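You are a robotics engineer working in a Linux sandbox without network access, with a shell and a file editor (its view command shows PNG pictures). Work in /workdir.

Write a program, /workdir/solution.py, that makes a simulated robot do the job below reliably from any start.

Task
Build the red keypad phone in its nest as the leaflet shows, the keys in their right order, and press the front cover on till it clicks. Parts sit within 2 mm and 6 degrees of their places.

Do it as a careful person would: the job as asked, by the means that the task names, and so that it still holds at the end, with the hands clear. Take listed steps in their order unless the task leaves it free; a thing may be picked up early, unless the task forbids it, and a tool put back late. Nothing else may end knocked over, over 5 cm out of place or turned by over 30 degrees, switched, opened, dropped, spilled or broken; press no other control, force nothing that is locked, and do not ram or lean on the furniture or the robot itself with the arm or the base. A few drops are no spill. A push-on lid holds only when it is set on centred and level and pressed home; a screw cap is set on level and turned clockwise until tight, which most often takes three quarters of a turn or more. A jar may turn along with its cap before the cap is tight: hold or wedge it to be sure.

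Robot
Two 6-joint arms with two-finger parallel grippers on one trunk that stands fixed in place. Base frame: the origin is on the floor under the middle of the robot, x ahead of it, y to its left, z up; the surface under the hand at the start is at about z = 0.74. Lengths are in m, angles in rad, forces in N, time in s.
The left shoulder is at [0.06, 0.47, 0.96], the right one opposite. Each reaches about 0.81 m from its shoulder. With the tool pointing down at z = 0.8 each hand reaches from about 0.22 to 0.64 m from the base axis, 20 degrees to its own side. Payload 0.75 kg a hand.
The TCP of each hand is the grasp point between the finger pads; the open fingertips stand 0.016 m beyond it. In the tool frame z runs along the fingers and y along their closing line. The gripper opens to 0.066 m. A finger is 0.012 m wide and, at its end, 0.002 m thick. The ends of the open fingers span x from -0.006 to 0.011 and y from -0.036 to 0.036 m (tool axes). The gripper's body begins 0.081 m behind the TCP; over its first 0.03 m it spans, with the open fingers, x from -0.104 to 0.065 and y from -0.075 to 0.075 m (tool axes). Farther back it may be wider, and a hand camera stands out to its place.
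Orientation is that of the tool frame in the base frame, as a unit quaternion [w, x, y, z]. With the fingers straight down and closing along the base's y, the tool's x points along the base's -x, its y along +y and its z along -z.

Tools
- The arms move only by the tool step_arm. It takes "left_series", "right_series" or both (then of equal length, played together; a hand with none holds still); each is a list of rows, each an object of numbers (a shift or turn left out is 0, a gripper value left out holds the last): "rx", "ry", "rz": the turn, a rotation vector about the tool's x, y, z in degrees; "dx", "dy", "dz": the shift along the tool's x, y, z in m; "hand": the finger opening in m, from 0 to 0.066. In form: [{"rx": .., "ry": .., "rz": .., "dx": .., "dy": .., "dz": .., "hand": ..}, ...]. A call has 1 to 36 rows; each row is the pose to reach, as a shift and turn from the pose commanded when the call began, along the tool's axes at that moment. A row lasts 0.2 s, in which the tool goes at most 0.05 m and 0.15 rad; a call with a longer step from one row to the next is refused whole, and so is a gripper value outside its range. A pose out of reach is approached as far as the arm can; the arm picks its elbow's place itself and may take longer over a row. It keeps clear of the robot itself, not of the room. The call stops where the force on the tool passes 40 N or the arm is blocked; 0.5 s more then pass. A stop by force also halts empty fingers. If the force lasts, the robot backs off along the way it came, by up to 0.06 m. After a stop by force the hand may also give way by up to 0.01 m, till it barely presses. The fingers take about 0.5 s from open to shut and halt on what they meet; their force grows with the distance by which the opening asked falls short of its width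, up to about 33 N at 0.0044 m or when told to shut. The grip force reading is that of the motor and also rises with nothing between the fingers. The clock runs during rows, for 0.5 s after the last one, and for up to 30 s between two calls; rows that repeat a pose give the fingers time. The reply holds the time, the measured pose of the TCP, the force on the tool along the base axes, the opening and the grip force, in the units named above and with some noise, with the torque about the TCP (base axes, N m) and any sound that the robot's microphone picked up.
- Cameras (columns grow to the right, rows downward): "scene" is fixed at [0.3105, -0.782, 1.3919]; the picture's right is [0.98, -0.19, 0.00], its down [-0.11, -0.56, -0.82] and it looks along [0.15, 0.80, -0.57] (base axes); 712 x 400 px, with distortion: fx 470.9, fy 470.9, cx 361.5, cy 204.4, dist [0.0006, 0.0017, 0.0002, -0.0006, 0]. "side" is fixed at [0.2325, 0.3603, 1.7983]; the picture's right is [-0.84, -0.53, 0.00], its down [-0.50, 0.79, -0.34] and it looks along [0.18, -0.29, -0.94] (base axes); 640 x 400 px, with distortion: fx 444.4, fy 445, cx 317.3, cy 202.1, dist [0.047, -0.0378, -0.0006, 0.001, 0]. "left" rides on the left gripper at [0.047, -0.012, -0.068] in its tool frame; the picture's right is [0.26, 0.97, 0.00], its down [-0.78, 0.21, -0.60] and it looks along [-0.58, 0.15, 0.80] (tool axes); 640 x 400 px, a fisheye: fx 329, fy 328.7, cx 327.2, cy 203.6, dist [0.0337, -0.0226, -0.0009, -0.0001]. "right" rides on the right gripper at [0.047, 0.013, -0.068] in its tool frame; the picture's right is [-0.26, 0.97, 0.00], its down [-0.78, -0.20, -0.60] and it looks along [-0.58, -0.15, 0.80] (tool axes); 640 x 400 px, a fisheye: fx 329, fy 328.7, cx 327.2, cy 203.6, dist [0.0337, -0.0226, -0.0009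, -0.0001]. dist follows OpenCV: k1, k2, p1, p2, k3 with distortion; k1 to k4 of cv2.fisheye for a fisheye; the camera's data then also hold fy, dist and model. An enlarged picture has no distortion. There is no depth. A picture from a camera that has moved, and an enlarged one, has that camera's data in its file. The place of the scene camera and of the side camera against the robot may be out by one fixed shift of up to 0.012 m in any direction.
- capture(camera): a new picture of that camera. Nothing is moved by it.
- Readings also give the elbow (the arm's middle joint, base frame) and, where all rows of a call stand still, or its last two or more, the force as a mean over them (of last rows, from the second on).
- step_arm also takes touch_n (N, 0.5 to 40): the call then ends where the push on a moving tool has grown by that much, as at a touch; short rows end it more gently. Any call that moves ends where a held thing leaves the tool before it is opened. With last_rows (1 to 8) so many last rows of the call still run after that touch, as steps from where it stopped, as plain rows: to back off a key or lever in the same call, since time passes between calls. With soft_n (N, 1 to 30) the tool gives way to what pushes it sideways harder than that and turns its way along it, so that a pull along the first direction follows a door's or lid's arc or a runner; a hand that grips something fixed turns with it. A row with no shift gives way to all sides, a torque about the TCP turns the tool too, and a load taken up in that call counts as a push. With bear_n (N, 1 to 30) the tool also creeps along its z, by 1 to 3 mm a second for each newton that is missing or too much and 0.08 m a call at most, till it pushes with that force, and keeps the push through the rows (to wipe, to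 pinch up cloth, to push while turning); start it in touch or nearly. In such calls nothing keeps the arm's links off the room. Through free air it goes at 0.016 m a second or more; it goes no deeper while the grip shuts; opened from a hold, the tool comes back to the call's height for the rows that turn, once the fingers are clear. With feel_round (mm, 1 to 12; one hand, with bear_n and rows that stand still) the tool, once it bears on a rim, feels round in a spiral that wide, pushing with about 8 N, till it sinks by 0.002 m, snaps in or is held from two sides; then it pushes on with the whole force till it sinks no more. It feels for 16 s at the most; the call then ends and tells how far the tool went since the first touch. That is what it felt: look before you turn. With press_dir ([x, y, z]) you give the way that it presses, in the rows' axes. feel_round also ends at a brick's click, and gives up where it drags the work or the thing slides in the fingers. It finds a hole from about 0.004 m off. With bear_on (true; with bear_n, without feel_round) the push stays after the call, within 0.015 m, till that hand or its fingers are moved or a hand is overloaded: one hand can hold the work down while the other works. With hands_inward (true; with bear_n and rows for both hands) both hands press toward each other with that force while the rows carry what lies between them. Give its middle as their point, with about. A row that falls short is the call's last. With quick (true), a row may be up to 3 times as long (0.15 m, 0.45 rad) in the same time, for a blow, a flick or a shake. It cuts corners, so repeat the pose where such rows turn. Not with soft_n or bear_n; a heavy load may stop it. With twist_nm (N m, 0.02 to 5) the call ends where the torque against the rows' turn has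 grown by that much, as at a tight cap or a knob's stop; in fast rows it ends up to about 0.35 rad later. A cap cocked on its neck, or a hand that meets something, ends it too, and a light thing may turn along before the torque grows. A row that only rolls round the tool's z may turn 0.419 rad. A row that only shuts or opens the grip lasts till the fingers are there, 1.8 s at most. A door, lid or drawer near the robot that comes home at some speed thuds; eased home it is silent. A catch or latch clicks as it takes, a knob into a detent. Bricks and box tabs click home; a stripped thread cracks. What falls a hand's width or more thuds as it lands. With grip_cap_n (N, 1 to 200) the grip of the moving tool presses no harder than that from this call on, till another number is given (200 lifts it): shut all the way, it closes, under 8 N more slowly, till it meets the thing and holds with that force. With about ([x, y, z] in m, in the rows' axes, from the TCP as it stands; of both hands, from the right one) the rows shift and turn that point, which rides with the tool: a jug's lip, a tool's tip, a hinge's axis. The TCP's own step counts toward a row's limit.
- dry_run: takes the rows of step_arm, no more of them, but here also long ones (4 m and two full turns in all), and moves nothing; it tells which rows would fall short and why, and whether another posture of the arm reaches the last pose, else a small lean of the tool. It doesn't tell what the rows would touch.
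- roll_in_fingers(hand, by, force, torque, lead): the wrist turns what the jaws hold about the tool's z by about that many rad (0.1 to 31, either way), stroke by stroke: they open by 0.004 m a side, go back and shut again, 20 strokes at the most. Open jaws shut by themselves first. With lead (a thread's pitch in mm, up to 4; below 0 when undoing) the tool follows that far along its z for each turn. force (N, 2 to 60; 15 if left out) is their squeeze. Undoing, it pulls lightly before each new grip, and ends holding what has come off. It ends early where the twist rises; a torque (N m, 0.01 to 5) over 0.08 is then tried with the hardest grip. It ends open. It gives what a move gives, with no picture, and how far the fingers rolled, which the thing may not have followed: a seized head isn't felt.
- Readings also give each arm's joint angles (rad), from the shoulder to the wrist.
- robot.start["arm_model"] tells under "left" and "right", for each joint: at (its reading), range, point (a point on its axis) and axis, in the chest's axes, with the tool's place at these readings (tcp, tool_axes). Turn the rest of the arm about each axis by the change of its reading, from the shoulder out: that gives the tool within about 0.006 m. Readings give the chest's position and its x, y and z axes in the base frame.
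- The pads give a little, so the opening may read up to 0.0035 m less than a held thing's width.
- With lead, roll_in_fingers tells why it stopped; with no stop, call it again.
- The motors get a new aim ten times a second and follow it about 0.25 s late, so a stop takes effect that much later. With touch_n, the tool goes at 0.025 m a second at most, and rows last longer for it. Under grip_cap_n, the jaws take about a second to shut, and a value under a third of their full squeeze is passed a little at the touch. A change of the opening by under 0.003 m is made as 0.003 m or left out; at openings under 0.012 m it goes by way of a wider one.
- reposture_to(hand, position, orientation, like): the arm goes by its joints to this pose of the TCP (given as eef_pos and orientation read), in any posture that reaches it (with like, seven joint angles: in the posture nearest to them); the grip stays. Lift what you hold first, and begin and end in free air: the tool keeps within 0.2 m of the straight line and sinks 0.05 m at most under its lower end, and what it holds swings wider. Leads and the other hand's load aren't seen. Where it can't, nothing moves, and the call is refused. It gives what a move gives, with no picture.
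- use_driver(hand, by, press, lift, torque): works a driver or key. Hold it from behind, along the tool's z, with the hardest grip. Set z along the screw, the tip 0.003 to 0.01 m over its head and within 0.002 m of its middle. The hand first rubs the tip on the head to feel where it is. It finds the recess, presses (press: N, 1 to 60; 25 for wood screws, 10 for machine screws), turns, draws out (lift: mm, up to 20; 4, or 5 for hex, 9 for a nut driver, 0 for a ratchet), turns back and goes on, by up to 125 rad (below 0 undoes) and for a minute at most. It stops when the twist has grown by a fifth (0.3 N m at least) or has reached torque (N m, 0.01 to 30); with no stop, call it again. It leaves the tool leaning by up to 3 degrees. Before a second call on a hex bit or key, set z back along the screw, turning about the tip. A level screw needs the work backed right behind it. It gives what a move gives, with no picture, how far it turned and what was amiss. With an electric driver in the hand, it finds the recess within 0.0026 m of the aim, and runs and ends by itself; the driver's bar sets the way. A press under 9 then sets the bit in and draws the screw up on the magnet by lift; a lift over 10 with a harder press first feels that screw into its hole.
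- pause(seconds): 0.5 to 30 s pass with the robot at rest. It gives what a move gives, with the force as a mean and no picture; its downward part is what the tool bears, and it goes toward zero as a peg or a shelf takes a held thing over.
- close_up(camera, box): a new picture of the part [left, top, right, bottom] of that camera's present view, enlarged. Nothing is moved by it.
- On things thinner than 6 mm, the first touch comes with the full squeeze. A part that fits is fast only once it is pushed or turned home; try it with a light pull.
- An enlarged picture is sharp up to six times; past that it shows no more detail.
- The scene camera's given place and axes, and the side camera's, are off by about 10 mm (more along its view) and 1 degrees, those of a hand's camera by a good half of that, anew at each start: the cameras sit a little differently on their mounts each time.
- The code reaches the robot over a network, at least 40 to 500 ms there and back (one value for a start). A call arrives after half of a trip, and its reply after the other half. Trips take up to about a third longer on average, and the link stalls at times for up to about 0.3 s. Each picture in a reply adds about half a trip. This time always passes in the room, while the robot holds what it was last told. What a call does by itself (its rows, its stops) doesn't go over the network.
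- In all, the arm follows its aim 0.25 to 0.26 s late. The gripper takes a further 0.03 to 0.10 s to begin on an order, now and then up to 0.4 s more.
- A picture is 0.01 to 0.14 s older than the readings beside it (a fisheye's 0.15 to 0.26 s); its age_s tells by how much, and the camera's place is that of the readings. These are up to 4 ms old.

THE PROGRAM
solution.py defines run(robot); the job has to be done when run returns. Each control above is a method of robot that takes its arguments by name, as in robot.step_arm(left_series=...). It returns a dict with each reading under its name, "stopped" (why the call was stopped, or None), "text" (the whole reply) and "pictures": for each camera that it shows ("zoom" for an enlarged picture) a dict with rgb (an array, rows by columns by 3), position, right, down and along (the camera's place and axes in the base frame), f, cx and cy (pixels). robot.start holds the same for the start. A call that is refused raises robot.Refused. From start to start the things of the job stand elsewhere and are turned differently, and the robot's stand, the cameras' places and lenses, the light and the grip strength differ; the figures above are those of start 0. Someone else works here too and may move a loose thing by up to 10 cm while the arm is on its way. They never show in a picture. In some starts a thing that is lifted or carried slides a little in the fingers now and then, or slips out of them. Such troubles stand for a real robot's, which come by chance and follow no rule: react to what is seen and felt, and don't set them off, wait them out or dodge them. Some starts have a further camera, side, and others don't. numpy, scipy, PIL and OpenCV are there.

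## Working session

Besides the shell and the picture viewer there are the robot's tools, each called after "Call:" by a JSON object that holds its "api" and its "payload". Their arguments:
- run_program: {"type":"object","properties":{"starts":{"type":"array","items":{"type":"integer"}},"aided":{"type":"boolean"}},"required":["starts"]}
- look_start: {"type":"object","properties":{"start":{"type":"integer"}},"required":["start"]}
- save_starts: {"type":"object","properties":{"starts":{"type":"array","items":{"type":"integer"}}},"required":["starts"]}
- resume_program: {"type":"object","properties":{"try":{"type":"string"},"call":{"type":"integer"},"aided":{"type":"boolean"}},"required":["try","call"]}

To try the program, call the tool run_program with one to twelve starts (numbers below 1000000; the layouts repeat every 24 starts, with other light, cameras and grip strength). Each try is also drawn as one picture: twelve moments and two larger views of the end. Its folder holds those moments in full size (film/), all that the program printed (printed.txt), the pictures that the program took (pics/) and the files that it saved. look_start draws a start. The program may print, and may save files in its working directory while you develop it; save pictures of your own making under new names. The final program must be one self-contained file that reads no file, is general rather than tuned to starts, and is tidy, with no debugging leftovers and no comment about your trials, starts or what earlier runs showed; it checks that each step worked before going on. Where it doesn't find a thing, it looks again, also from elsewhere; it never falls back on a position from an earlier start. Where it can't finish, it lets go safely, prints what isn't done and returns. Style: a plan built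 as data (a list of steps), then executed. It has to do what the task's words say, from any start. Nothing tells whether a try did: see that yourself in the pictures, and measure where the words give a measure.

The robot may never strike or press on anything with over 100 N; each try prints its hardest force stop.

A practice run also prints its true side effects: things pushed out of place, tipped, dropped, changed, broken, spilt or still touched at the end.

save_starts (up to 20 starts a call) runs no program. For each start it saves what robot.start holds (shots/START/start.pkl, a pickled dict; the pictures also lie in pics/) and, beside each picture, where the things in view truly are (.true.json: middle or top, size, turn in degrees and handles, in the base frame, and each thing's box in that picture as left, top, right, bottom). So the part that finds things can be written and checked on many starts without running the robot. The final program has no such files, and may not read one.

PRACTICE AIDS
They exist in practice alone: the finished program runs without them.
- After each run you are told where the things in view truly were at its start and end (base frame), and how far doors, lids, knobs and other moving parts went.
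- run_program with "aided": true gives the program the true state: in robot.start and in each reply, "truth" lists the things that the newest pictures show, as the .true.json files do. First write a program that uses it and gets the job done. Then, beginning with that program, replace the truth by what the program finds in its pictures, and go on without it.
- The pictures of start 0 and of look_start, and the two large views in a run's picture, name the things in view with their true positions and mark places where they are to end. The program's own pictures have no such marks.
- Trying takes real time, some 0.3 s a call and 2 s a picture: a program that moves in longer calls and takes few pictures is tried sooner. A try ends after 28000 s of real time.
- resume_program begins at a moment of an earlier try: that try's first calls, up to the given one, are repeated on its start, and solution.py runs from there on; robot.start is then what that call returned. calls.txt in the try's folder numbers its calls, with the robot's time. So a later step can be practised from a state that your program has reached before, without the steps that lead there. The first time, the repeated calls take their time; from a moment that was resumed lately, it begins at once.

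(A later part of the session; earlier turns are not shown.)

```bash
cd /workdir; cat src/4_arm.py
```

```text
# ---------------------------------------------------------------- free space

FLOOR_PLAN = (np.array([0.1, -0.75]), np.array([1.0, 0.75]))
PLAN_CELL = 1 * MM
RACK_HEIGHT = 0.011
LEAFLET_SLOPE = 2.6
PLATFORM_CELLS = 75
PLATFORM_HEIGHT = 0.1


class Terrain:
    """Heights over a grid that lies in the x-y plane of a frame."""

    def __init__(self, frame, low, cell, heights):
        self.to_local, self.low, self.cell, self.heights = inverse(frame), low, cell, heights

    def cells(self, points):
        local = carry(self.to_local, points)
        index = np.clip((local[..., :2] - self.low) / self.cell, 0, np.array(self.heights.shape) - 1).astype(int)
        return (index[..., 0], index[..., 1]), local[..., 2]

    def at(self, points):
        return self.heights[self.cells(points)[0]]

    def gaps(self, points):
        index, heights = self.cells(points)
        return heights - self.heights[index]

    def add_box(self, shape, place):
        grid = np.meshgrid(*(np.linspace(-0.5, 0.5, 2 + int(size / self.cell * 1.5)) * size for size in shape.size))
        index, heights = self.cells(carry(place, np.reshape(grid, (3, -1)).T + shape.middle))
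        np.maximum.at(self.heights, index, heights)


def relief_of(frame, scene):
    """The heights of (shape, pose) pairs that lie level in a frame, in fine detail."""
    cell, low = 0.2 * MM, np.array([-0.056, -0.091])
    heights = np.full(np.round(-2 * low / cell).astype(int), -1, np.float32)
    layers = []
    for shape, place in scene:
        for slab in shape.slabs:
            levels = [slab.top] if slab.top_outline is None else np.linspace(slab.bottom, slab.top, 5)
            layers += [[carry(inverse(frame) @ place, ring) for ring in slab.rings(level)] for level in levels]
    for rings in sorted(layers, key=lambda rings: rings[0][:, 2].mean()):
        cv2.fillPoly(heights, [np.int32(np.round(((ring[:, :2] - low) / cell - 0.5) * 16)[:, ::-1]) for ring in rings],
                     float(rings[0][:, 2].mean()), cv2.LINE_8, 4)
    return Terrain(frame, low, cell, heights)


def widened(mask, width):
    return cv2.dilate(np.uint8(mask), np.ones((2 * round(width / PLAN_CELL) + 1,) * 2, np.uint8)) > 0


class Table:
    """Where the pictures have shown bare mat, and what stands in the hands' way."""

    def __init__(self, height):
        self.height = height
        size = tuple(np.round((FLOOR_PLAN[1] - FLOOR_PLAN[0]) / PLAN_CELL).astype(int))
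        self.bare, self.seen, self.nest = (np.zeros(size, bool) for _ in range(3))
        self.leaflet = np.zeros(size, np.float32)
        self.clutter = self.terrain(np.full(size, 0.03, np.float32))

    def terrain(self, heights):
        return Terrain(pose(None, UP * self.height), FLOOR_PLAN[0], PLAN_CELL, heights)

    def footprint(self, shape, place):
        mask = np.zeros(self.bare.shape, np.uint8)
        cells = np.int32((carry(place, shape.corners)[:, :2] - FLOOR_PLAN[0]) / PLAN_CELL)
        return cv2.fillConvexPoly(mask, cv2.convexHull(cells[:, ::-1].copy()), 1) > 0

    def note(self, picture, steepest=50 * DEG):
        """Add a picture and return the cells that it shows.

        Mat once seen stays bare, unless a thing shows up well away from all known things.
        """
        rows, columns = np.ogrid[:picture.size[1], :picture.size[0]]
        right, down = (columns - picture.centre[0]) / picture.focal, (rows - picture.centre[1]) / picture.focal
        slopes = -picture.camera[2, :3]
        steep = slopes[0] * right + slopes[1] * down + slopes[2] > np.cos(steepest) * np.sqrt(right ** 2 + down ** 2 + 1)
        marks = np.uint8((1 + (hues_in(picture) == MAT)) * (steep & ~hidden_in(picture)))
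        seen = inverse(picture.camera) @ pose(None, [*(FLOOR_PLAN[0] + PLAN_CELL / 2), self.height])
        lens = np.array([[picture.focal, 0, picture.centre[0]], [0, picture.focal, picture.centre[1]], [0, 0, 1]])
        marks = cv2.warpPerspective(marks, lens @ (seen[:3, [1, 0, 3]] * (PLAN_CELL, PLAN_CELL, 1)),
                                    self.bare.shape[::-1], flags=cv2.INTER_NEAREST | cv2.WARP_INVERSE_MAP)
        covered = marks == 1
        new = cv2.erode(np.uint8(covered & ~widened(~self.bare, 0.016)), np.ones((3, 3), np.uint8))
        self.bare = (self.bare | (marks == 2)) & ~(covered & widened(new, 0.018))
        self.seen |= marks > 0
        return marks > 0

    def redraw(self, pictures):
        """Forget what was known and go by these pictures."""
        self.bare[:] = self.seen[:] = False
        for picture in pictures:
            self.note(picture.arm.posed(picture))

    def find_leaflet(self, nest):
        """Whatever covers a wide area beyond the nest's middle is taken to rise steeply from its near edge."""
        self.nest = self.footprint(NEST, nest)
        covered = np.uint8(~self.bare & self.seen & ~widened(self.nest, 0.02))[::4, ::4].copy()
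        covered[:int((nest[0, 3] - FLOOR_PLAN[0][0]) / PLAN_CELL / 4)] = 0
        wide = cv2.morphologyEx(covered, cv2.MORPH_OPEN, np.ones((13, 41), np.uint8))
        behind = np.cumsum(np.maximum.accumulate(cv2.dilate(wide, np.ones((3, 9), np.uint8)), axis=0), axis=0)
        self.leaflet = cv2.resize(np.float32(behind * 4 * PLAN_CELL * LEAFLET_SLOPE), self.bare.shape[::-1],
                                  interpolation=cv2.INTER_NEAREST)
        self.furnish([])

    def ground(self, things):
        """The heights of everything but the nest, given the (shape, pose) pairs of the loose parts."""
        racks = cv2.GaussianBlur(np.float32(~self.bare & ~widened(self.nest, 0.006)), (0, 0), 1.0)
        ground = self.terrain(np.maximum(np.clip(racks * 1.4 - 0.2, 0, 1) * np.float32(RACK_HEIGHT), self.leaflet))
        ground.heights[:PLATFORM_CELLS] = PLATFORM_HEIGHT
        for shape, place in things:
            ground.add_box(shape, place)
        return ground

    def furnish(self, things):
        """Set the heights that moves through free air keep away from."""
        heights = np.maximum(self.ground(things).heights, (self.nest | ~self.seen) * np.float32(0.024))
        self.clutter = self.terrain(cv2.dilate(heights, np.ones((17, 17), np.uint8)))

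    def may_hold(self, shape, taken, with_nest):
        """A test for the points at which a shape's middle may lie, apart from these (shape, pose) pairs."""
        free = (self.leaflet == 0) & self.seen & (with_nest | ~widened(self.nest, 0.004))
        free[:PLATFORM_CELLS + 20] = False
        mask = widened(~self.bare & free, max(0.012, 0.8 * shape.radius)) & widened(free, 0.008)
        for other in taken:
            mask &= ~self.footprint(*other)
        return self.terrain(mask).at

    def open_spots(self, radius, near, things):
        """Points near another, each with bare mat this far round it."""
        free = self.bare & (self.ground(things).heights < 0.5 * MM) & ~self.nest
        room = cv2.distanceTransform(np.uint8(free), cv2.DIST_L2, 3)[::10, ::10] * PLAN_CELL
        spots = FLOOR_PLAN[0] + 10 * PLAN_CELL * np.argwhere(room > min(radius, 0.9 * room.max()))
        chosen = []
        for spot in spots[np.argsort(np.linalg.norm(spots - near, axis=1))]:
            if len(chosen) < 3 and all(np.linalg.norm(spot - other) > 0.05 for other in chosen):
                chosen.append(spot)
        return [np.append(spot, self.height) for spot in chosen]


def box_points(x, y, z):
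    """Points on the edges of a box."""
    grid = np.array(list(itertools.product(range(4), repeat=3)))
    grid = grid[np.isin(grid, (0, 3)).sum(axis=1) >= 2]
    low, high = np.array([x, y, z]).T
    return low + (high - low) * grid / 3


@functools.lru_cache(64)
def finger_points(opening, backs=(0, 2, 5, 10, 18, 30), margin=0.0):
    """Points round the fingers, in rings so many mm behind their tips."""
    rings = [np.column_stack([finger_section(back, side, opening, margin) * MM, np.full(4, TIP[2] - back * MM)])
             for back in backs for side in (1, -1)]
    return np.vstack([ring + (np.roll(ring, -1, 0) - ring) * share for ring in rings for share in (0, 0.25, 0.5, 0.75)])


PALM = np.vstack([box_points((-0.104, 0.03), (-0.035, 0.035), (-0.15, -0.081)),
                  box_points((-0.03, 0.03), (-0.075, 0.075), (-0.11, -0.081)),
                  box_points((0.035, 0.068), (-0.035, 0.035), (-0.11, -0.064)),
                  box_points((-0.03, 0.03), (-0.04, 0.04), (-0.22, -0.15))])
OPEN_HAND = np.vstack([PALM, finger_points(0.066, (0, 30))[np.arange(64) % 16 < 4], [TIP]])


# ---------------------------------------------------------------- the arms

CAMERA_MOUNT = {
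    side: pose(turn(turn_vector(np.array([[0.256 * sign, 0.967, 0.0],
                                          [-0.776, 0.204 * sign, -0.597],
                                          [-0.578, 0.152 * sign, 0.802]]).T)),
               [0.047, -0.0125 * sign, -0.068])
    for side, sign in (("left", 1), ("right", -1))}
WIDE_OPEN = 0.066
JOINT_SIGNS = {"left": np.array([-1.0, 1, 1, -1, 1, -1]), "right": np.ones(6)}
JOINT_EFFORT = np.array([2.0, 2.0, 1.5, 0.7, 1.0, 0.5])

# A joint sticks while its command is within a band about the point where it just bears its
# load, and creeps toward that point meanwhile.
STICK = np.array([0.16, 0.5, 0.53, 0.16, 0.25, 0.18]) * DEG
STICK_PER_METRE = np.array([0.0, 1.4, 0.0, 0.0, 0.0, 0.0]) * DEG
SAG = np.array([0.0, 0.0, 0.33, 0.0, 0.09, 0.0]) * DEG
SAG_PER_METRE = np.array([0.0, 2.9, 0.0, 0.0, 0.0, 0.0]) * DEG
CREEP_GAIN = np.array([2.0, 6.0, 2.5, 1.0, 1.0, 1.0])


class Arm:
    """One arm with its camera: its calibration, its commands and its last reading."""

    def __init__(self, robot, side, table):
        self.robot, self.side, self.table = robot, side, table
        self.lens = robot.start["pictures"][side]
        self.offsets = np.zeros(6)
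        self.mount = CAMERA_MOUNT[side]
        self.load = np.zeros((0, 3))
        self.take(robot.start)
        self.lose_aim()

    def take(self, reply):
        self.reply = reply
        read = pose(from_quaternion(reply[self.side + "_orientation"]), reply[self.side + "_eef_pos"])
        self.read_joints = joints_at(self.side, read)
        self.opening = reply[self.side + "_opening"]

    def lose_aim(self):
        """Guess the command from the reading, till the next absolute move sets it."""
        self.aim = self.aim_for(self.joints)
        self.aim_known = False

    @property
    def joints(self):
        return self.read_joints + self.offsets

    @property
    def tool(self):
        return tool_at(self.side, self.joints)

    def solve(self, tool, slack=0.0):
        """The joints for a tool pose, or None where it is out of reach."""
        joints = joints_at(self.side, tool)
        return joints if in_range(joints, slack) and in_range(joints - self.offsets) else None

    def aim_for(self, joints, urge=0.0):
        """The command at which the arm rests with these true joint angles, pulling this far toward a side."""
        tool, _, points = chain(self.side, joints)
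        lever = np.linalg.norm(((points[3] + tool[:3, 3]) / 2 - points[0])[:2])
        stick = 0.95 * (STICK + STICK_PER_METRE * lever)
        return joints - self.offsets - SAG - SAG_PER_METRE * lever + np.clip(urge, -stick, stick)

    def play(self, aims, opening=None, **options):
        """Run commands, one a row."""
        for first in range(0, len(aims), 30):
            batch = aims[first:first + 30]
            start = tool_at(self.side, self.aim)
            rows = []
            for aim in batch:
                step = difference(start, tool_at(self.side, aim)) / [1, 1, 1, DEG, DEG, DEG]
                rows.append(dict(zip(("dx", "dy", "dz", "rx", "ry", "rz"), step.round(6).tolist())))
                if opening is not None:
                    rows[-1]["hand"] = float(np.clip(opening, 0, WIDE_OPEN))
            self.take(self.robot.step_arm(**{self.side + "_series": rows}, **options))
            self.aim = batch[-1]
            if self.reply["stopped"] or any("out of reach" in key for key in self.reply):
                self.lose_aim()
                raise Stopped("the %s arm stopped: %s" % (self.side, self.reply["stopped"] or "out of reach"))

    def rows_to(self, aims, pace=1.0, last=None):
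        """The way through these commands, cut into rows that the robot accepts."""
        rows, last = [], self.aim if last is None else last
        for aim in aims:
            count = 1
            while True:
                part = [last + (aim - last) * (i + 1) / count for i in range(count)]
                tools = [tool_at(self.side, joints) for joints in [last] + part]
                steps = np.array([difference(a, b) for a, b in zip(tools, tools[1:])])
                size = max(np.linalg.norm(steps[:, :3], axis=1).max() / 0.04,
                           np.linalg.norm(steps[:, 3:], axis=1).max() / 0.14,
                           np.abs(aim - last).max() / count / 0.18) / pace
                if size <= 1:
                    break
                count = max(count + 1, int(count * size))
            rows, last = rows + part, aim
        return rows

    def fix_aim(self):
        """Repeat the command as an absolute move, after which it is known exactly."""
        tool = tool_at(self.side, self.aim)
        like = np.insert(self.aim * JOINT_SIGNS[self.side], 2, 0.0)
        self.take(self.robot.reposture_to(hand=self.side, position=tool[:3, 3].tolist(),
                                          orientation=to_quaternion(tool[:3, :3]), like=like.tolist()))
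        self.aim_known = True

    def clearance(self, joints):
        """The least gap under the hand and its load."""
        return self.table.clutter.gaps(carry(tool_at(self.side, joints), np.vstack([OPEN_HAND, self.load]))).min()

    def raised(self, joints, height):
        """A posture with the tool higher by so much, drawn back as far as the reach demands."""
        tool = tool_at(self.side, joints)
        inward = unit((SHOULDER[self.side] - tool[:3, 3]) * (1, 1, 0))
        for back in np.arange(0.2, 1.5, 0.3) * height:
            lifted = self.solve(shifted(tool, UP * height + inward * back))
            if lifted is not None:
                return lifted
        return joints - np.array([0, 2 * height, 0, 0, 0, 0])

    def route(self, goal):
        """Postures that lead to the goal with the most room that there is to be had."""
        start, best = self.joints, None
        enough = min(0.02, self.clearance(start), self.clearance(goal)) - 0.002
        for height in (0.0, 0.03, 0.06, 0.1, 0.16, 0.24):
            way = [self.raised(start, height), self.raised(goal, height), goal] if height else [goal]
            room = min(self.clearance(a + (b - a) * share) for a, b in zip([start] + way, way)
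                       for share in np.linspace(0, 1, 3 + int(np.abs(b - a).max() / 0.06)))
            if room >= enough:
                return way
            if best is None or room > best[0]:
                best = room, way
        if best[0] < min(enough, 0) - 0.02:
            raise Trouble("no free way for the %s hand" % self.side)
        return best[1]

    def go(self, goal, opening=None):
        """Move through free air to a posture."""
        way = self.route(goal)
        aims = [self.aim_for(joints, joints - before) for joints, before in zip(way, [self.joints] + way)]
        self.play(self.rows_to(aims, 0.6 if len(self.load) else 1.0), opening)
        if not self.aim_known:
            self.fix_aim()

    def follow(self, way, opening=None, pace=0.25):
        """Go through nearby postures, after taking up the slack of the joints that have to move."""
        present = self.joints
        urge = CREEP_GAIN * (way[-1] - present)
        taut = self.rows_to([self.aim_for(present, 0.8 * CREEP_GAIN * (way[0] - present))])
        self.play(taut + self.rows_to([self.aim_for(joints, urge) for joints in way], pace, taut[-1]), opening)

    def slide(self, goal, opening=None):
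        """Move the tool in a straight line to a pose."""
        start = self.tool
        step = difference(start, goal)
        count = 1 + int(np.linalg.norm(step[:3]) / 0.01)
        self.follow([joints_at(self.side, start @ twist(step * (i + 1) / count)) for i in range(count)], opening)

    def miss(self, goal, point):
        """How far a point that rides with the tool, and the tool's turn, are from the goal's."""
        tool = self.tool
        return np.concatenate([carry(goal, point) - carry(tool, point), turn_vector(goal[:3, :3] @ tool[:3, :3].T)])

    def settle(self, goal, point, sideways, upward, angle=DEG, tries=20):
        """Correct the command till the point is that near its goal, and return what is still missing."""
        joints = joints_at(self.side, goal)
        weights = np.repeat([1, sideways / angle], 3)
        ease = np.array([1, 0.5, 1, 0.7, 0.7, 1])
        slopes = weights[:, None] * jacobian(self.side, joints, carry(goal, point)) * ease
        solver = ease[:, None] * np.linalg.solve(slopes.T @ slopes + 1e-5 * np.eye(6), slopes.T) * weights
        learnt = np.zeros(6)
        for done in range(tries):
            miss = self.miss(goal, point)
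            if max(np.linalg.norm(miss[:2]) / sideways, abs(miss[2]) / upward,
                   np.linalg.norm(miss[3:] * (0.6, 0.6, 1)) / angle) < 1 + 1.5 * (done / tries) ** 2:
                break
            step = solver @ (miss * (1, 1, 1, 0.5, 0.5, 0.7))
            self.play(self.rows_to([self.aim_for(joints, CREEP_GAIN * step) + learnt]))
            learnt = np.clip(learnt + np.clip(0.5 * step, -0.1 * DEG, 0.1 * DEG), -DEG, DEG)
        return self.miss(goal, point)

    def land(self, goal, point, height, gate, sideways, angle):
        """Sink from a height to a goal where something will stop the tool, and return how far above it that was.

        Only the shoulder turns, so the other joints stick and the point keeps to a known arc. The arc is
        laid so that the point is right over its goal at the height of the gate.
        """
        arc = jacobian(self.side, joints_at(self.side, goal), carry(goal, point))[:3, 1]
        above = shifted(goal, UP * gate + arc / arc[2] * (height - gate))
        if abs(self.miss(above, point)[2]) > 3 * MM:
            self.slide(above)
        self.settle(above, point, sideways, 1.2 * MM, angle)
        for press in (3.5 * MM, 7 * MM):
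            joints = self.joints
            joints[1] += (self.miss(goal, point)[2] - press) / arc[2]
            self.follow([joints], pace=0.12)
            if self.miss(goal, point)[2] > -0.7 * MM:
                break
        return -self.miss(goal, point)[2]

    def grip(self, opening, pressing=False, **options):
        """Work the fingers, with the arm at rest or else pressing on as it does."""
        self.play([self.aim if pressing else self.aim_for(self.joints)] * 2, opening, **options)

    def photo(self, point=None, radius=0.0):
        """An enlarged picture of a ball about a point, or of the whole view."""
        self.take(self.robot.pause(seconds=0.5))
        tool, (height, width) = self.tool, self.lens["rgb"].shape[:2]
        camera, box = tool @ self.mount, np.array([0.5 * width - 0.55 * height, 0, 0.5 * width + 0.55 * height, height])
        if point is not None:
            seen = carry(inverse(camera), point)
            aside = np.hypot(seen[0], seen[1]) + 1e-9
            centre = self.lens["f"] * np.arctan2(aside, seen[2]) * seen[:2] / aside + (self.lens["cx"], self.lens["cy"])
            half = np.clip(self.lens["f"] * np.arctan(radius / np.linalg.norm(seen)), 40, height / 2)
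            centre = np.clip(centre, half, (width - half, height - half))
            box = np.concatenate([centre - half, centre + half])
        shot = self.robot.close_up(camera=self.side, box=[int(edge) for edge in box])["pictures"]["zoom"]
        picture = Picture(np.asarray(shot["rgb"], np.uint8), shot["f"], np.array([shot["cx"], shot["cy"]]), camera)
        picture.arm, picture.read_joints, picture.opening = self, self.read_joints, self.opening
        return self.posed(picture)

    def posed(self, picture):
        """A picture of this arm's camera, placed by the calibration as it is now."""
        tool = tool_at(self.side, picture.read_joints + self.offsets)
        picture.camera, picture.hiding = tool @ self.mount, [(fingers_shape(picture.opening, 0, 65, 0.7), tool)]
        return picture

    def viewpoint(self, point, distance, toward=UP, spin=None):
        """A posture whose camera sees a point from about this direction, above the fingers."""
        postures, present = [], self.joints
        to_tool = inverse(self.mount)
        for slant, bearing in [(0, 0)] + list(itertools.product((13, 26, 39, 50), range(0, 360, 30))):
            aside = about_z(bearing * DEG) @ about_y(slant * DEG)
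            off = np.arccos(np.clip(aside[:, 2] @ unit(toward), -1, 1))
            for roll, farther in itertools.product(np.arange(0, 360, 24) * DEG, (1.0, 1.3)):
                camera = pose(aside @ about_z(roll) @ about_x(np.pi - 14 * DEG), point + aside[:, 2] * distance * farther)
                joints = self.solve(camera @ to_tool, 0.08)
                if joints is not None:
                    cost = 4 * off + 3 * (farther - 1) + 0.25 * JOINT_EFFORT @ np.abs(joints - present) + 0.3 * abs(joints[3])
                    postures.append((cost + (0 if spin is None else abs(joints[5] - spin)), len(postures), joints))
        for _, _, joints in sorted(postures):
            if self.clearance(joints) > 0.015:
                return joints
        raise Trouble("the %s camera cannot be brought to look there" % self.side)

    def look(self, point, distance, radius, toward=UP, spin=None):
        self.go(self.viewpoint(point, distance, toward, spin), 0.0)
        return self.photo(point, radius)

    def park(self):
        outward = 0.25 if self.side == "left" else -0.25
        self.go(np.array([outward, -0.55, 2.25, 0.0, 1.3, np.clip(self.joints[5], -1.5, 1.5)]))


# ---------------------------------------------------------------- calibration

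OFFSET_DOUBT = np.array([1.5, 0.7, 0.7, 4.0, 2.5, 2.0]) * DEG
MOUNT_DOUBT = np.array([7 * MM] * 3 + [1.2 * DEG] * 3)
NEST_DOUBT = np.array([0.1, 0.1, 0.01, 0.05 * DEG, 0.05 * DEG, 1.0])


class Calibration:
    """The joints' offsets, the cameras' mounts and the nest's pose, from sights of the fingers and the nest."""

    def __init__(self, arms):
        self.arms, self.sights = arms, []
        self.numbers = np.zeros(12 * len(arms) + 6)
        self.doubt = np.concatenate([OFFSET_DOUBT, MOUNT_DOUBT] * len(arms) + [NEST_DOUBT])
        self.nest_guess, self.has_nest = np.eye(4), False

    def guess_nest(self, seen, height):
        self.nest_guess, self.has_nest = pose(about_z(yaw_of(seen)), [seen[0, 3], seen[1, 3], height]), True

    @property
    def nest(self):
        return self.nest_guess @ twist(self.numbers[-6:])

    def of_arm(self, arm, numbers):
        first = 12 * self.arms.index(arm)
        return numbers[first:first + 6], CAMERA_MOUNT[arm.side] @ twist(numbers[first + 6:first + 12])

    def misses(self, numbers):
        result = [numbers / self.doubt]
        for arm, joints, seen, weight in self.sights:
            offsets, mount = self.of_arm(arm, numbers)
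            thing = np.eye(4) if joints is None else (
                inverse(tool_at(arm.side, joints + offsets)) @ self.nest_guess @ twist(numbers[-6:]))
            result.append(weight @ difference(seen, inverse(mount) @ thing))
        return np.concatenate(result)

    def add(self, arm, picture, estimate, of_nest):
        seen = inverse(picture.camera) @ estimate.pose
        self.sights.append((arm, picture.read_joints if of_nest else None, seen,
                            np.linalg.cholesky(np.linalg.inv(estimate.covariance)).T))
        self.numbers = least_squares(self.misses, self.numbers, x_scale=self.doubt, loss="soft_l1", f_scale=2.5,
                                     max_nfev=12).x
        for each in self.arms:
            each.offsets, each.mount = self.of_arm(each, self.numbers)

    def add_fingers(self, arm):
        """Picture the fingers, half shut and open, to learn where the camera sits on the hand."""
        shifts = np.array(list(itertools.product((-0.016, -0.005, 0.005, 0.016), repeat=3)))
        for opening in (0.028, WIDE_OPEN):
            arm.grip(opening)
            picture, tool = arm.photo(carry(arm.tool, TIP / 2), 0.05), arm.tool
            fingers, roots = fingers_shape(arm.opening, 0, 32), fingers_shape(arm.opening, 28, 65, 1.0)

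            def fit_from(start, doubt, finest):
                picture.hiding = [(roots, start)]
                return fit(picture, fingers, Estimate(start, spread(0.01, 1.5 * DEG if finest > 1 else 0.1)), (),
                           spread(0.1 * MM, 0.3 * DEG), finest, Estimate(start, spread(doubt, 0)))

            best = max((fit_from(tool @ pose(None, shift), 0.006, 5) for shift in shifts), key=lambda e: e.score)
            best = fit_from(fit_from(best.pose, 2 * MM, 1).pose, 0.5 * MM, 1)
            if best.score < 0.55:
                return False
            self.add(arm, picture, best, of_nest=False)
            shifts = shifts[:1] * 0
        return True
```

```bash
cd /workdir; cat src/5_finding.py src/6_planner.py
```

```text
# ---------------------------------------------------------------- finding parts

DIGIT_ROWS = tuple(name for name in SHAPES if name.startswith("row "))
SYMMETRY = {"motor": 360, "speaker": 2, "earpiece": 2}
LEAST_SCORE = 0.42
LEAST_LIKENESS = {"back shell": 0.35, "key frame": 0.4}
SMALL = 0.025


def family_of(name):
    """The parts that look like this one but for their print."""
    return {other: SHAPES[other] for other in (DIGIT_ROWS if name in DIGIT_ROWS else [name])}


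def faces_of(name):
    """The faces that a part may have on top: only small ones are looked for when they have fallen over."""
    return list(FACES) if SHAPES[name].radius < SMALL else ["top"]


def face_up(place):
    return max(FACES, key=lambda face: place[2, :3] @ FACES[face][2])


def middle_of(name, estimate):
    return carry(estimate.pose, SHAPES[name].middle)


def squared_up(name, estimate, like):
    """Of the poses in which a symmetric part looks the same, the one that is turned most like another."""
    step = 2 * np.pi / SYMMETRY.get(name, 1)
    spin = about_z(np.round(yaw_of(inverse(estimate.pose) @ like) / step) * step)
    both = np.kron(np.eye(2), spin)
    return Estimate(estimate.pose @ pose(spin), both.T @ estimate.covariance @ both, estimate.score)


def conviction(picture, name, estimate):
    """How well a picture bears out a part, from 0 to 1."""
    shape = SHAPES[name]
    if estimate.score < LEAST_SCORE:
        return 0.0
    if unit(carry(inverse(estimate.pose), picture.camera[:3, 3]))[2] < 0.35:
        alike, least = standing_out(picture, shape, estimate.pose), 0.45
    else:
        alike, least = likeness(picture, shape, estimate.pose), LEAST_LIKENESS.get(name, 0.65)
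    return estimate.score * alike if alike > least else 0.0


def rests_near(name, estimate, height):
    return -0.014 < carry(estimate.pose, SHAPES[name].corners)[:, 2].min() - height < 0.035


def sightings_in(pictures, family, face, height, allowed):
    """The convincing sightings of a family's members, as (conviction, name, estimate)."""
    shape = next(iter(family.values()))
    guesses = [(guess, picture) for picture in pictures
               for guess in search(picture, shape, face, height + 0.004, allowed, 2 + len(family))]
    sightings = []
    for guess, picture in sorted(guesses, key=lambda pair: -pair[0].score)[:6 + 5 * len(family)]:
        name, seen = recognise(picture, family, guess)
        if rests_near(name, seen, height) and allowed(middle_of(name, seen)):
            sightings.append((conviction(picture, name, seen), name, seen))
    return [sighting for sighting in sightings if sighting[0] > 0]


def find_parts(pictures, names, known, table, with_nest=False):
    """For each of the named parts that the pictures seem to show, where it may be, the likeliest place first."""
    found = {}
    for upright, name in itertools.product((True, False), sorted(names, key=lambda name: -SHAPES[name].radius)):
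        if name in found:
            continue
        others = {**known, **{other: places[0] for other, places in found.items() if face_up(places[0].pose) == "top"}}
        allowed = table.may_hold(SHAPES[name], [(SHAPES[other], seen.pose) for other, seen in others.items()], with_nest)
        family = family_of(name) if upright else {name: SHAPES[name]}
        sightings = [sighting for face in faces_of(name) if (face == "top") == upright
                     for sighting in sightings_in(pictures, family, face, table.height, allowed)]
        for _, member, seen in sorted(sightings, key=lambda sighting: -sighting[0]):
            if member in names and all(np.linalg.norm((seen.pose - other.pose)[:2, 3]) > 0.015
                                       for other in found.get(member, ())):
                found.setdefault(member, []).append(seen)
    return found


def tilted_variants(name, guess):
    """A guess, and for a small part the same one leaning steeply to each side."""
    middle = SHAPES[name].middle
    axes = [guess.pose[:3, :3].T @ axis for axis in (guess.pose[:3, 0], np.cross(UP, guess.pose[:3, 0]))]
    leans = [turn(axis * angle) for axis in axes for angle in (-45 * DEG, 45 * DEG) if SHAPES[name].radius < SMALL]
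    return [guess] + [Estimate(guess.pose @ turned_about(middle, lean), spread(3 * MM, 15 * DEG)) for lean in leans]


def in_both(pictures, name, guess, behind):
    """A part as two pictures from different sides show it: (conviction, name, estimate)."""
    first, second = pictures
    name, seen = recognise(first, family_of(name), guess, behind)
    if seen.score < LEAST_SCORE:
        return 0.0, name, seen
    both = fit(second, SHAPES[name], seen.loosened(0.5 * MM, 0.5 * DEG), behind, start=seen.loosened(1.5 * MM, 2 * DEG))
    again = fit(first, SHAPES[name], Estimate(both.pose, spread(0.4 * MM, 0.8 * DEG)), behind)
    return min(conviction(first, name, again), conviction(second, name, both)), name, both


def study(pictures, name, guess, height, behind=()):
    """The best account of what lies near a guess, from two close pictures."""
    centre, shape = middle_of(name, guess), SHAPES[name]
    best = max((in_both(order, name, guess, behind) for order in (pictures, pictures[::-1])), key=lambda b: b[0])
    for face, order in itertools.product(faces_of(name), (pictures, pictures[::-1])):
        if best[0] > 0.4 and (shape.radius > SMALL or (best[0] > 0.55 and tilt_of(best[2].pose) < 35 * DEG)):
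            break
        for other in search(order[0], shape, face, max(centre[2] - shape.middle[2], height), count=1,
                            allowed=lambda points: np.linalg.norm((points - centre)[:, :2], axis=1) < 0.025):
            for variant in tilted_variants(name, other):
                best = max(best, in_both(order, name, variant, behind), key=lambda b: b[0])
    return best


# ---------------------------------------------------------------- planning grasps

WIDEST_GRASP = 0.057
TIP_WIDTH = 0.01
PICK_MARGINS = ((5 * MM, 0.0), (3.5 * MM, 0.6), (2.2 * MM, 1.8))
RELEASE = 4.5 * MM
HOVER = 0.03
STAGING_NEAR = np.array([0.35, 0.02])
STAGING_COST = 5.0
TURNS_LEFT = {"top": 0, "near side": 1, "far side": 1, "foot": 2}
BARS = {"front cover": (((24.9, -24), (6.2, 44)), ((-24.9, -24), (6.2, 44)), ((0, -57), (34, 9.9)))}


@dataclass
class Grasp:
    """The tool's pose in a part's frame, the part's width between the fingers, and how poor a grasp that is.

    A grasp that is askew needs more room than that width, and may turn the part till it is held squarely.
    """
    hold: np.ndarray
    width: float
    cost: float = 0.0
    room: float = 0.0
    square: np.ndarray = None


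@dataclass
class Move:
    """A part is taken by this arm with this grasp, and put down in its seat or, for now, on the table."""
    cost: float
    arm: Arm
    grasp: Grasp
    opening: float
    target: np.ndarray
    to_seat: bool


def pinches(length, width, thick, leans):
    """Ways to pinch a block across its width: the tool's pose over the middle of its top, the spot pinched, the cost."""
    depths = [thick] + ([thick + 1.5 * MM] if thick < 4 * MM else []) + [
        depth for depth in np.array([2.2, 3, 3.7, 4.5, 6]) * MM if depth < thick - 0.9 * MM]
    steps = int((length / 2 - 7 * MM) / (7 * MM if width < 0.02 else 12 * MM))
    offsets = np.linspace(-1, 1, 2 * steps + 1) * (length / 2 - 9 * MM) if steps > 0 else [0.0]
    for lean, offset, depth in itertools.product(leans, offsets, depths):
        tool = tool_pose((0, 0, 0), 0, lean)
        downhill = np.array([-np.sign(tool[2, 0] + 1e-9), 0, 0])
        touching = min(TIP_WIDTH, depth / (abs(np.sin(lean)) + 1e-9))
        corner, middle = carry(tool, [TIP + downhill * TIP_WIDTH / 2, TIP + downhill * (TIP_WIDTH - touching) / 2])
        tool[:3, 3] = offset - middle[0], 0, -depth - corner[2]
        yield tool, np.array([offset, 0, -depth / 2]), (
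            (3 * MM / min(depth, thick + 0.7 * MM, 4.5 * MM)) ** 2 + 1.5 * (1 - touching / TIP_WIDTH)
            + 2 * abs(offset) / length + 2.5 * max(-lean, 0))


def blocks_of(name, face, with_bars):
    """What can be pinched when this face is up: a frame on its top with y across it, its length, width and thickness."""
    shape = SHAPES[name]
    to_part = inverse(pose(FACES[face], -FACES[face] @ shape.middle))
    extent = np.abs(FACES[face] @ shape.size)
    blocks = [((0, 0), extent[:2])] + [np.array(bar) * MM for bar in BARS.get(name, ()) if with_bars]
    for (centre, size), yaw in itertools.product(blocks, range(0, 360, 15 if (name, face) == ("motor", "top") else 90)):
        length, width = size[::-1] if yaw % 180 == 90 else size
        if width < WIDEST_GRASP and (size is blocks[0][1] or width < length):
            yield to_part @ pose(about_z(yaw * DEG), [*centre, extent[2] / 2]), length, width, extent[2]


@functools.cache
def square_grasps(name, face):
    return [Grasp(frame @ tool, width, cost) for frame, length, width, thick in blocks_of(name, face, False)
            for tool, _, cost in pinches(length, width, thick, np.arange(-45, 46, 5) * DEG)]


def askew_grasps(name, face):
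    """Grasps that reach farther: with the hand leaning far, and rolled and turned against the part."""
    for frame, length, width, thick in blocks_of(name, face, True):
        pinched = pinches(length, width, thick, np.array([-50, -42, 25, 34, 41]) * DEG)
        for (tool, spot, cost), roll, skew in itertools.product(pinched, *[np.arange(-24, 25, 8) * DEG] * 2):
            room = width / np.cos(skew) / np.cos(roll) - width + 0.025 * np.tan(abs(skew)) + thick * np.tan(abs(roll))
            sunk = pose(None, -UP * width / 2 * np.tan(abs(roll)) * (width > 0.012))
            if width + room < WIDEST_GRASP and abs(roll) + abs(skew) < 41 * DEG:
                yield Grasp(frame @ sunk @ turned_about(spot, about_z(skew) @ about_x(roll)) @ tool, width,
                            cost + 1 + (5 + 150 * width) * np.hypot(roll, skew), room, frame @ tool)


def resting(shape, rotation, spot):
    """The pose of a shape that is turned so and touches a surface at this spot."""
    corners = (shape.corners - shape.middle) @ rotation.T
    return pose(rotation, spot - UP * corners[:, 2].min() - rotation @ shape.middle)


class Planner:
    """Chooses how to take one part and where to put it, in the workplace as it is known now."""

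    def __init__(self, place, step):
        self.place, self.step, self.name, self.shape = place, step, step.part, SHAPES[step.part]
        self.others = place.loose_things(step.part)
        self.terrains = [place.table.ground(self.others), relief_of(place.nest, place.built)]
        self.seat = place.seat_of(step.part)
        tilts = np.array([-1, -0.55, 0.55, 1]) * 1.1 * MM / self.shape.radius if self.shape.radius < 0.03 else ()
        self.seats = [(0.0, self.seat)] + [
            (2 * abs(tilt) * self.shape.radius / MM, resting(self.shape, self.seat[:3, :3] @ about(tilt), self.seat[:3, 3]))
            for about in (about_x, about_y) for tilt in tilts]

    def gaps(self, points):
        return np.minimum(*(terrain.gaps(points) for terrain in self.terrains))

    def posture_cost(self, arm, tool):
        joints = arm.solve(tool, 0.02)
        if joints is None or arm.solve(shifted(tool, UP * HOVER)) is None:
            return np.inf
        room = self.gaps(carry(tool, PALM)).min()
        if room < 0.003:
            return np.inf
        return (20 * max(joints[1] - 1.14, 0) + 25 * max(1.1 - joints[2], 0) ** 2 + 3 * max(0.55 - joints[4], 0)
                + 0.3 * abs(joints[3]) + 3 * max(abs(joints[5]) - 2.7, 0) + 120 * max(0.018 - room, 0)
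                + 3 * (1 + tool[2, 2]))

    def pick_cost(self, arm, grasp, source):
        """What speaks against taking the part so, and how far to open the fingers for it."""
        tool = source @ grasp.hold
        cost = self.posture_cost(arm, tool) if abs(tool[2, 1]) < 0.6 else np.inf
        if cost == np.inf or carry(tool, finger_points(grasp.width))[:, 2].min() < self.place.table.height - 1.5 * MM:
            return np.inf, WIDE_OPEN
        choices = []
        for margin, extra in PICK_MARGINS:
            opening = min(round(grasp.width + grasp.room + 2 * margin, 3), WIDE_OPEN)
            hits = np.clip(-(self.gaps(carry(tool, finger_points(opening))) + 0.8 * MM) / (2.5 * MM), 0, 1)
            choices.append((cost + extra + 6 * hits.max() + 40 * hits.mean(), opening))
        return min(choices)

    def drop(self, grasp, target):
        """How far above its target the part must be let go, so that the fingers touch nothing."""
        points = np.vstack([finger_points(grasp.width + extra, margin=0.3) for extra in (0.0, RELEASE)])
        return max(-self.gaps(carry(target @ grasp.hold, points)).min(), 0.0)

    def put_cost(self, arm, grasp, target, most_drop):
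        cost = self.posture_cost(arm, target @ grasp.hold)
        drop = self.drop(grasp, target) if cost < np.inf else 0.0
        return cost + 1.5 * drop / MM if drop <= most_drop else np.inf

    def seating(self, arm, grasp, slack=0.0):
        """The cost of seating the part with this grasp, and its pose then: level, or a little tilted for reach."""
        best = np.inf, self.seat
        for extra, target in self.seats:
            if extra < best[0] - 2:
                cost = extra + self.put_cost(arm, grasp, target, 0.5 * self.step.guide * MM + slack)
                best = min(best, (cost, target), key=lambda way: way[0])
        return best

    def seatings(self):
        """The moves that seat the part, without the cost of picking it up, the cheapest first."""
        moves = []
        for arm, grasp in itertools.product(self.place.arms.values(), square_grasps(self.name, "top")):
            cost, target = self.seating(arm, grasp)
            if cost < np.inf:
                moves.append(Move(grasp.cost + cost, arm, grasp, WIDE_OPEN, target, True))
        if not moves:
            raise Trouble("no arm reaches the seat of the %s" % self.name)
        return sorted(moves, key=lambda move: move.cost)

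    def stagings(self):
        """Poses on the table from which the part can go on, as (cost of the rest, pose), the cheapest first."""
        spots = self.place.table.open_spots(self.shape.radius + 0.025, STAGING_NEAR, self.others)
        options = []
        for spot, yaw, face in itertools.product(spots, np.arange(0, 360, 30) * DEG, faces_of(self.name)):
            target = resting(self.shape, about_z(yaw) @ FACES[face], spot)
            if face == "top":
                rest = min(move.cost + self.pick_cost(move.arm, move.grasp, target)[0] for move in self.seatings[:15])
            else:
                rest = self.seatings[0].cost + 25 * TURNS_LEFT[face]
            leans = [0, -15, 15] + ([-30, 30] if face == "top" else []) if self.shape.radius < SMALL else [0]
            options += [(STAGING_COST + rest + 0.14 * abs(lean),
                         resting(self.shape, about_z(yaw) @ about_x(lean * DEG) @ FACES[face], spot)) for lean in leans]
        return sorted(options, key=lambda option: option[0])

    def via_table(self, picks, best):
        """The best of a given move and those that follow one of these picks by putting the part on the table."""
        picks = sorted(picks, key=lambda pick: pick.cost)[:400]
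        for rest, target in self.stagings:
            for pick in picks:
                if pick.cost + rest >= best.cost:
                    break
                if target[2, :3] @ pick.grasp.hold[:3, 2] < -0.6:
                    cost = pick.cost + rest + self.put_cost(pick.arm, pick.grasp, target, 6 * MM)
                    if cost < best.cost:
                        best = Move(cost, pick.arm, pick.grasp, pick.opening, target, False)
        return best

    def best_move(self, source, failed):
        """The best move from where the part lies. Grasps like those that have failed count as worse."""
        def picked(arm, grasp):
            cost, opening = self.pick_cost(arm, grasp, source)
            for other in failed if cost < np.inf else ():
                unlike = difference(grasp.hold, other.grasp.hold) / np.repeat([0.012, 0.4], 3)
                cost += 4 * np.exp(-unlike @ unlike) * (other.arm is arm)
            return Move(grasp.cost + cost, arm, grasp, opening, None, False)

        best = Move(np.inf, None, None, WIDE_OPEN, None, False)
        for move in self.seatings:
            if move.cost < best.cost:
                pick = picked(move.arm, move.grasp)
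                cost = move.cost + pick.cost - move.grasp.cost
                if cost < best.cost:
                    best = Move(cost, move.arm, move.grasp, pick.opening, move.target, True)
        faces = [face for face in faces_of(self.name) if source[2, :3] @ FACES[face][2] > 0.4]
        arms = [arm for arm in self.place.arms.values() if np.linalg.norm((source[:3, 3] - SHOULDER[arm.side])[:2]) < 0.82]
        for grasps_of, extra in ((square_grasps, 3), (askew_grasps, 9)):
            if best.cost > self.seatings[0].cost + STAGING_COST + extra:
                picks = (picked(arm, grasp) for face in faces for grasp in grasps_of(self.name, face) for arm in arms)
                best = self.via_table([pick for pick in picks if pick.cost < np.inf], best)
        if best.cost == np.inf:
            raise Trouble("no hand can take the %s where it lies" % self.name)
        return best

    def anywhere(self, arm, grasp):
        """A pose on the table for the part as it hangs in the fingers now."""
        rotation = (arm.tool @ inverse(grasp.hold))[:3, :3]
        spots = self.place.table.open_spots(self.shape.radius + 0.025, STAGING_NEAR, self.others)
        return min((resting(self.shape, about_z(yaw) @ rotation, spot) for spot in spots for yaw in np.arange(24) * 15 * DEG),
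                   key=lambda target: self.posture_cost(arm, target @ grasp.hold))

    def move_as_held(self, arm, grasp, to_seat):
        """Where to put the part, given how it has come to sit in the fingers."""
        cost, target = self.seating(arm, grasp, 0.8 * MM)
        best = Move(cost if to_seat else np.inf, arm, grasp, WIDE_OPEN, target, True)
        if best.cost == np.inf:
            best = self.via_table([Move(0.0, arm, grasp, WIDE_OPEN, None, False)], best)
        if best.cost == np.inf:
            raise Trouble("the %s cannot be put down as it is held" % self.name)
        return best
```

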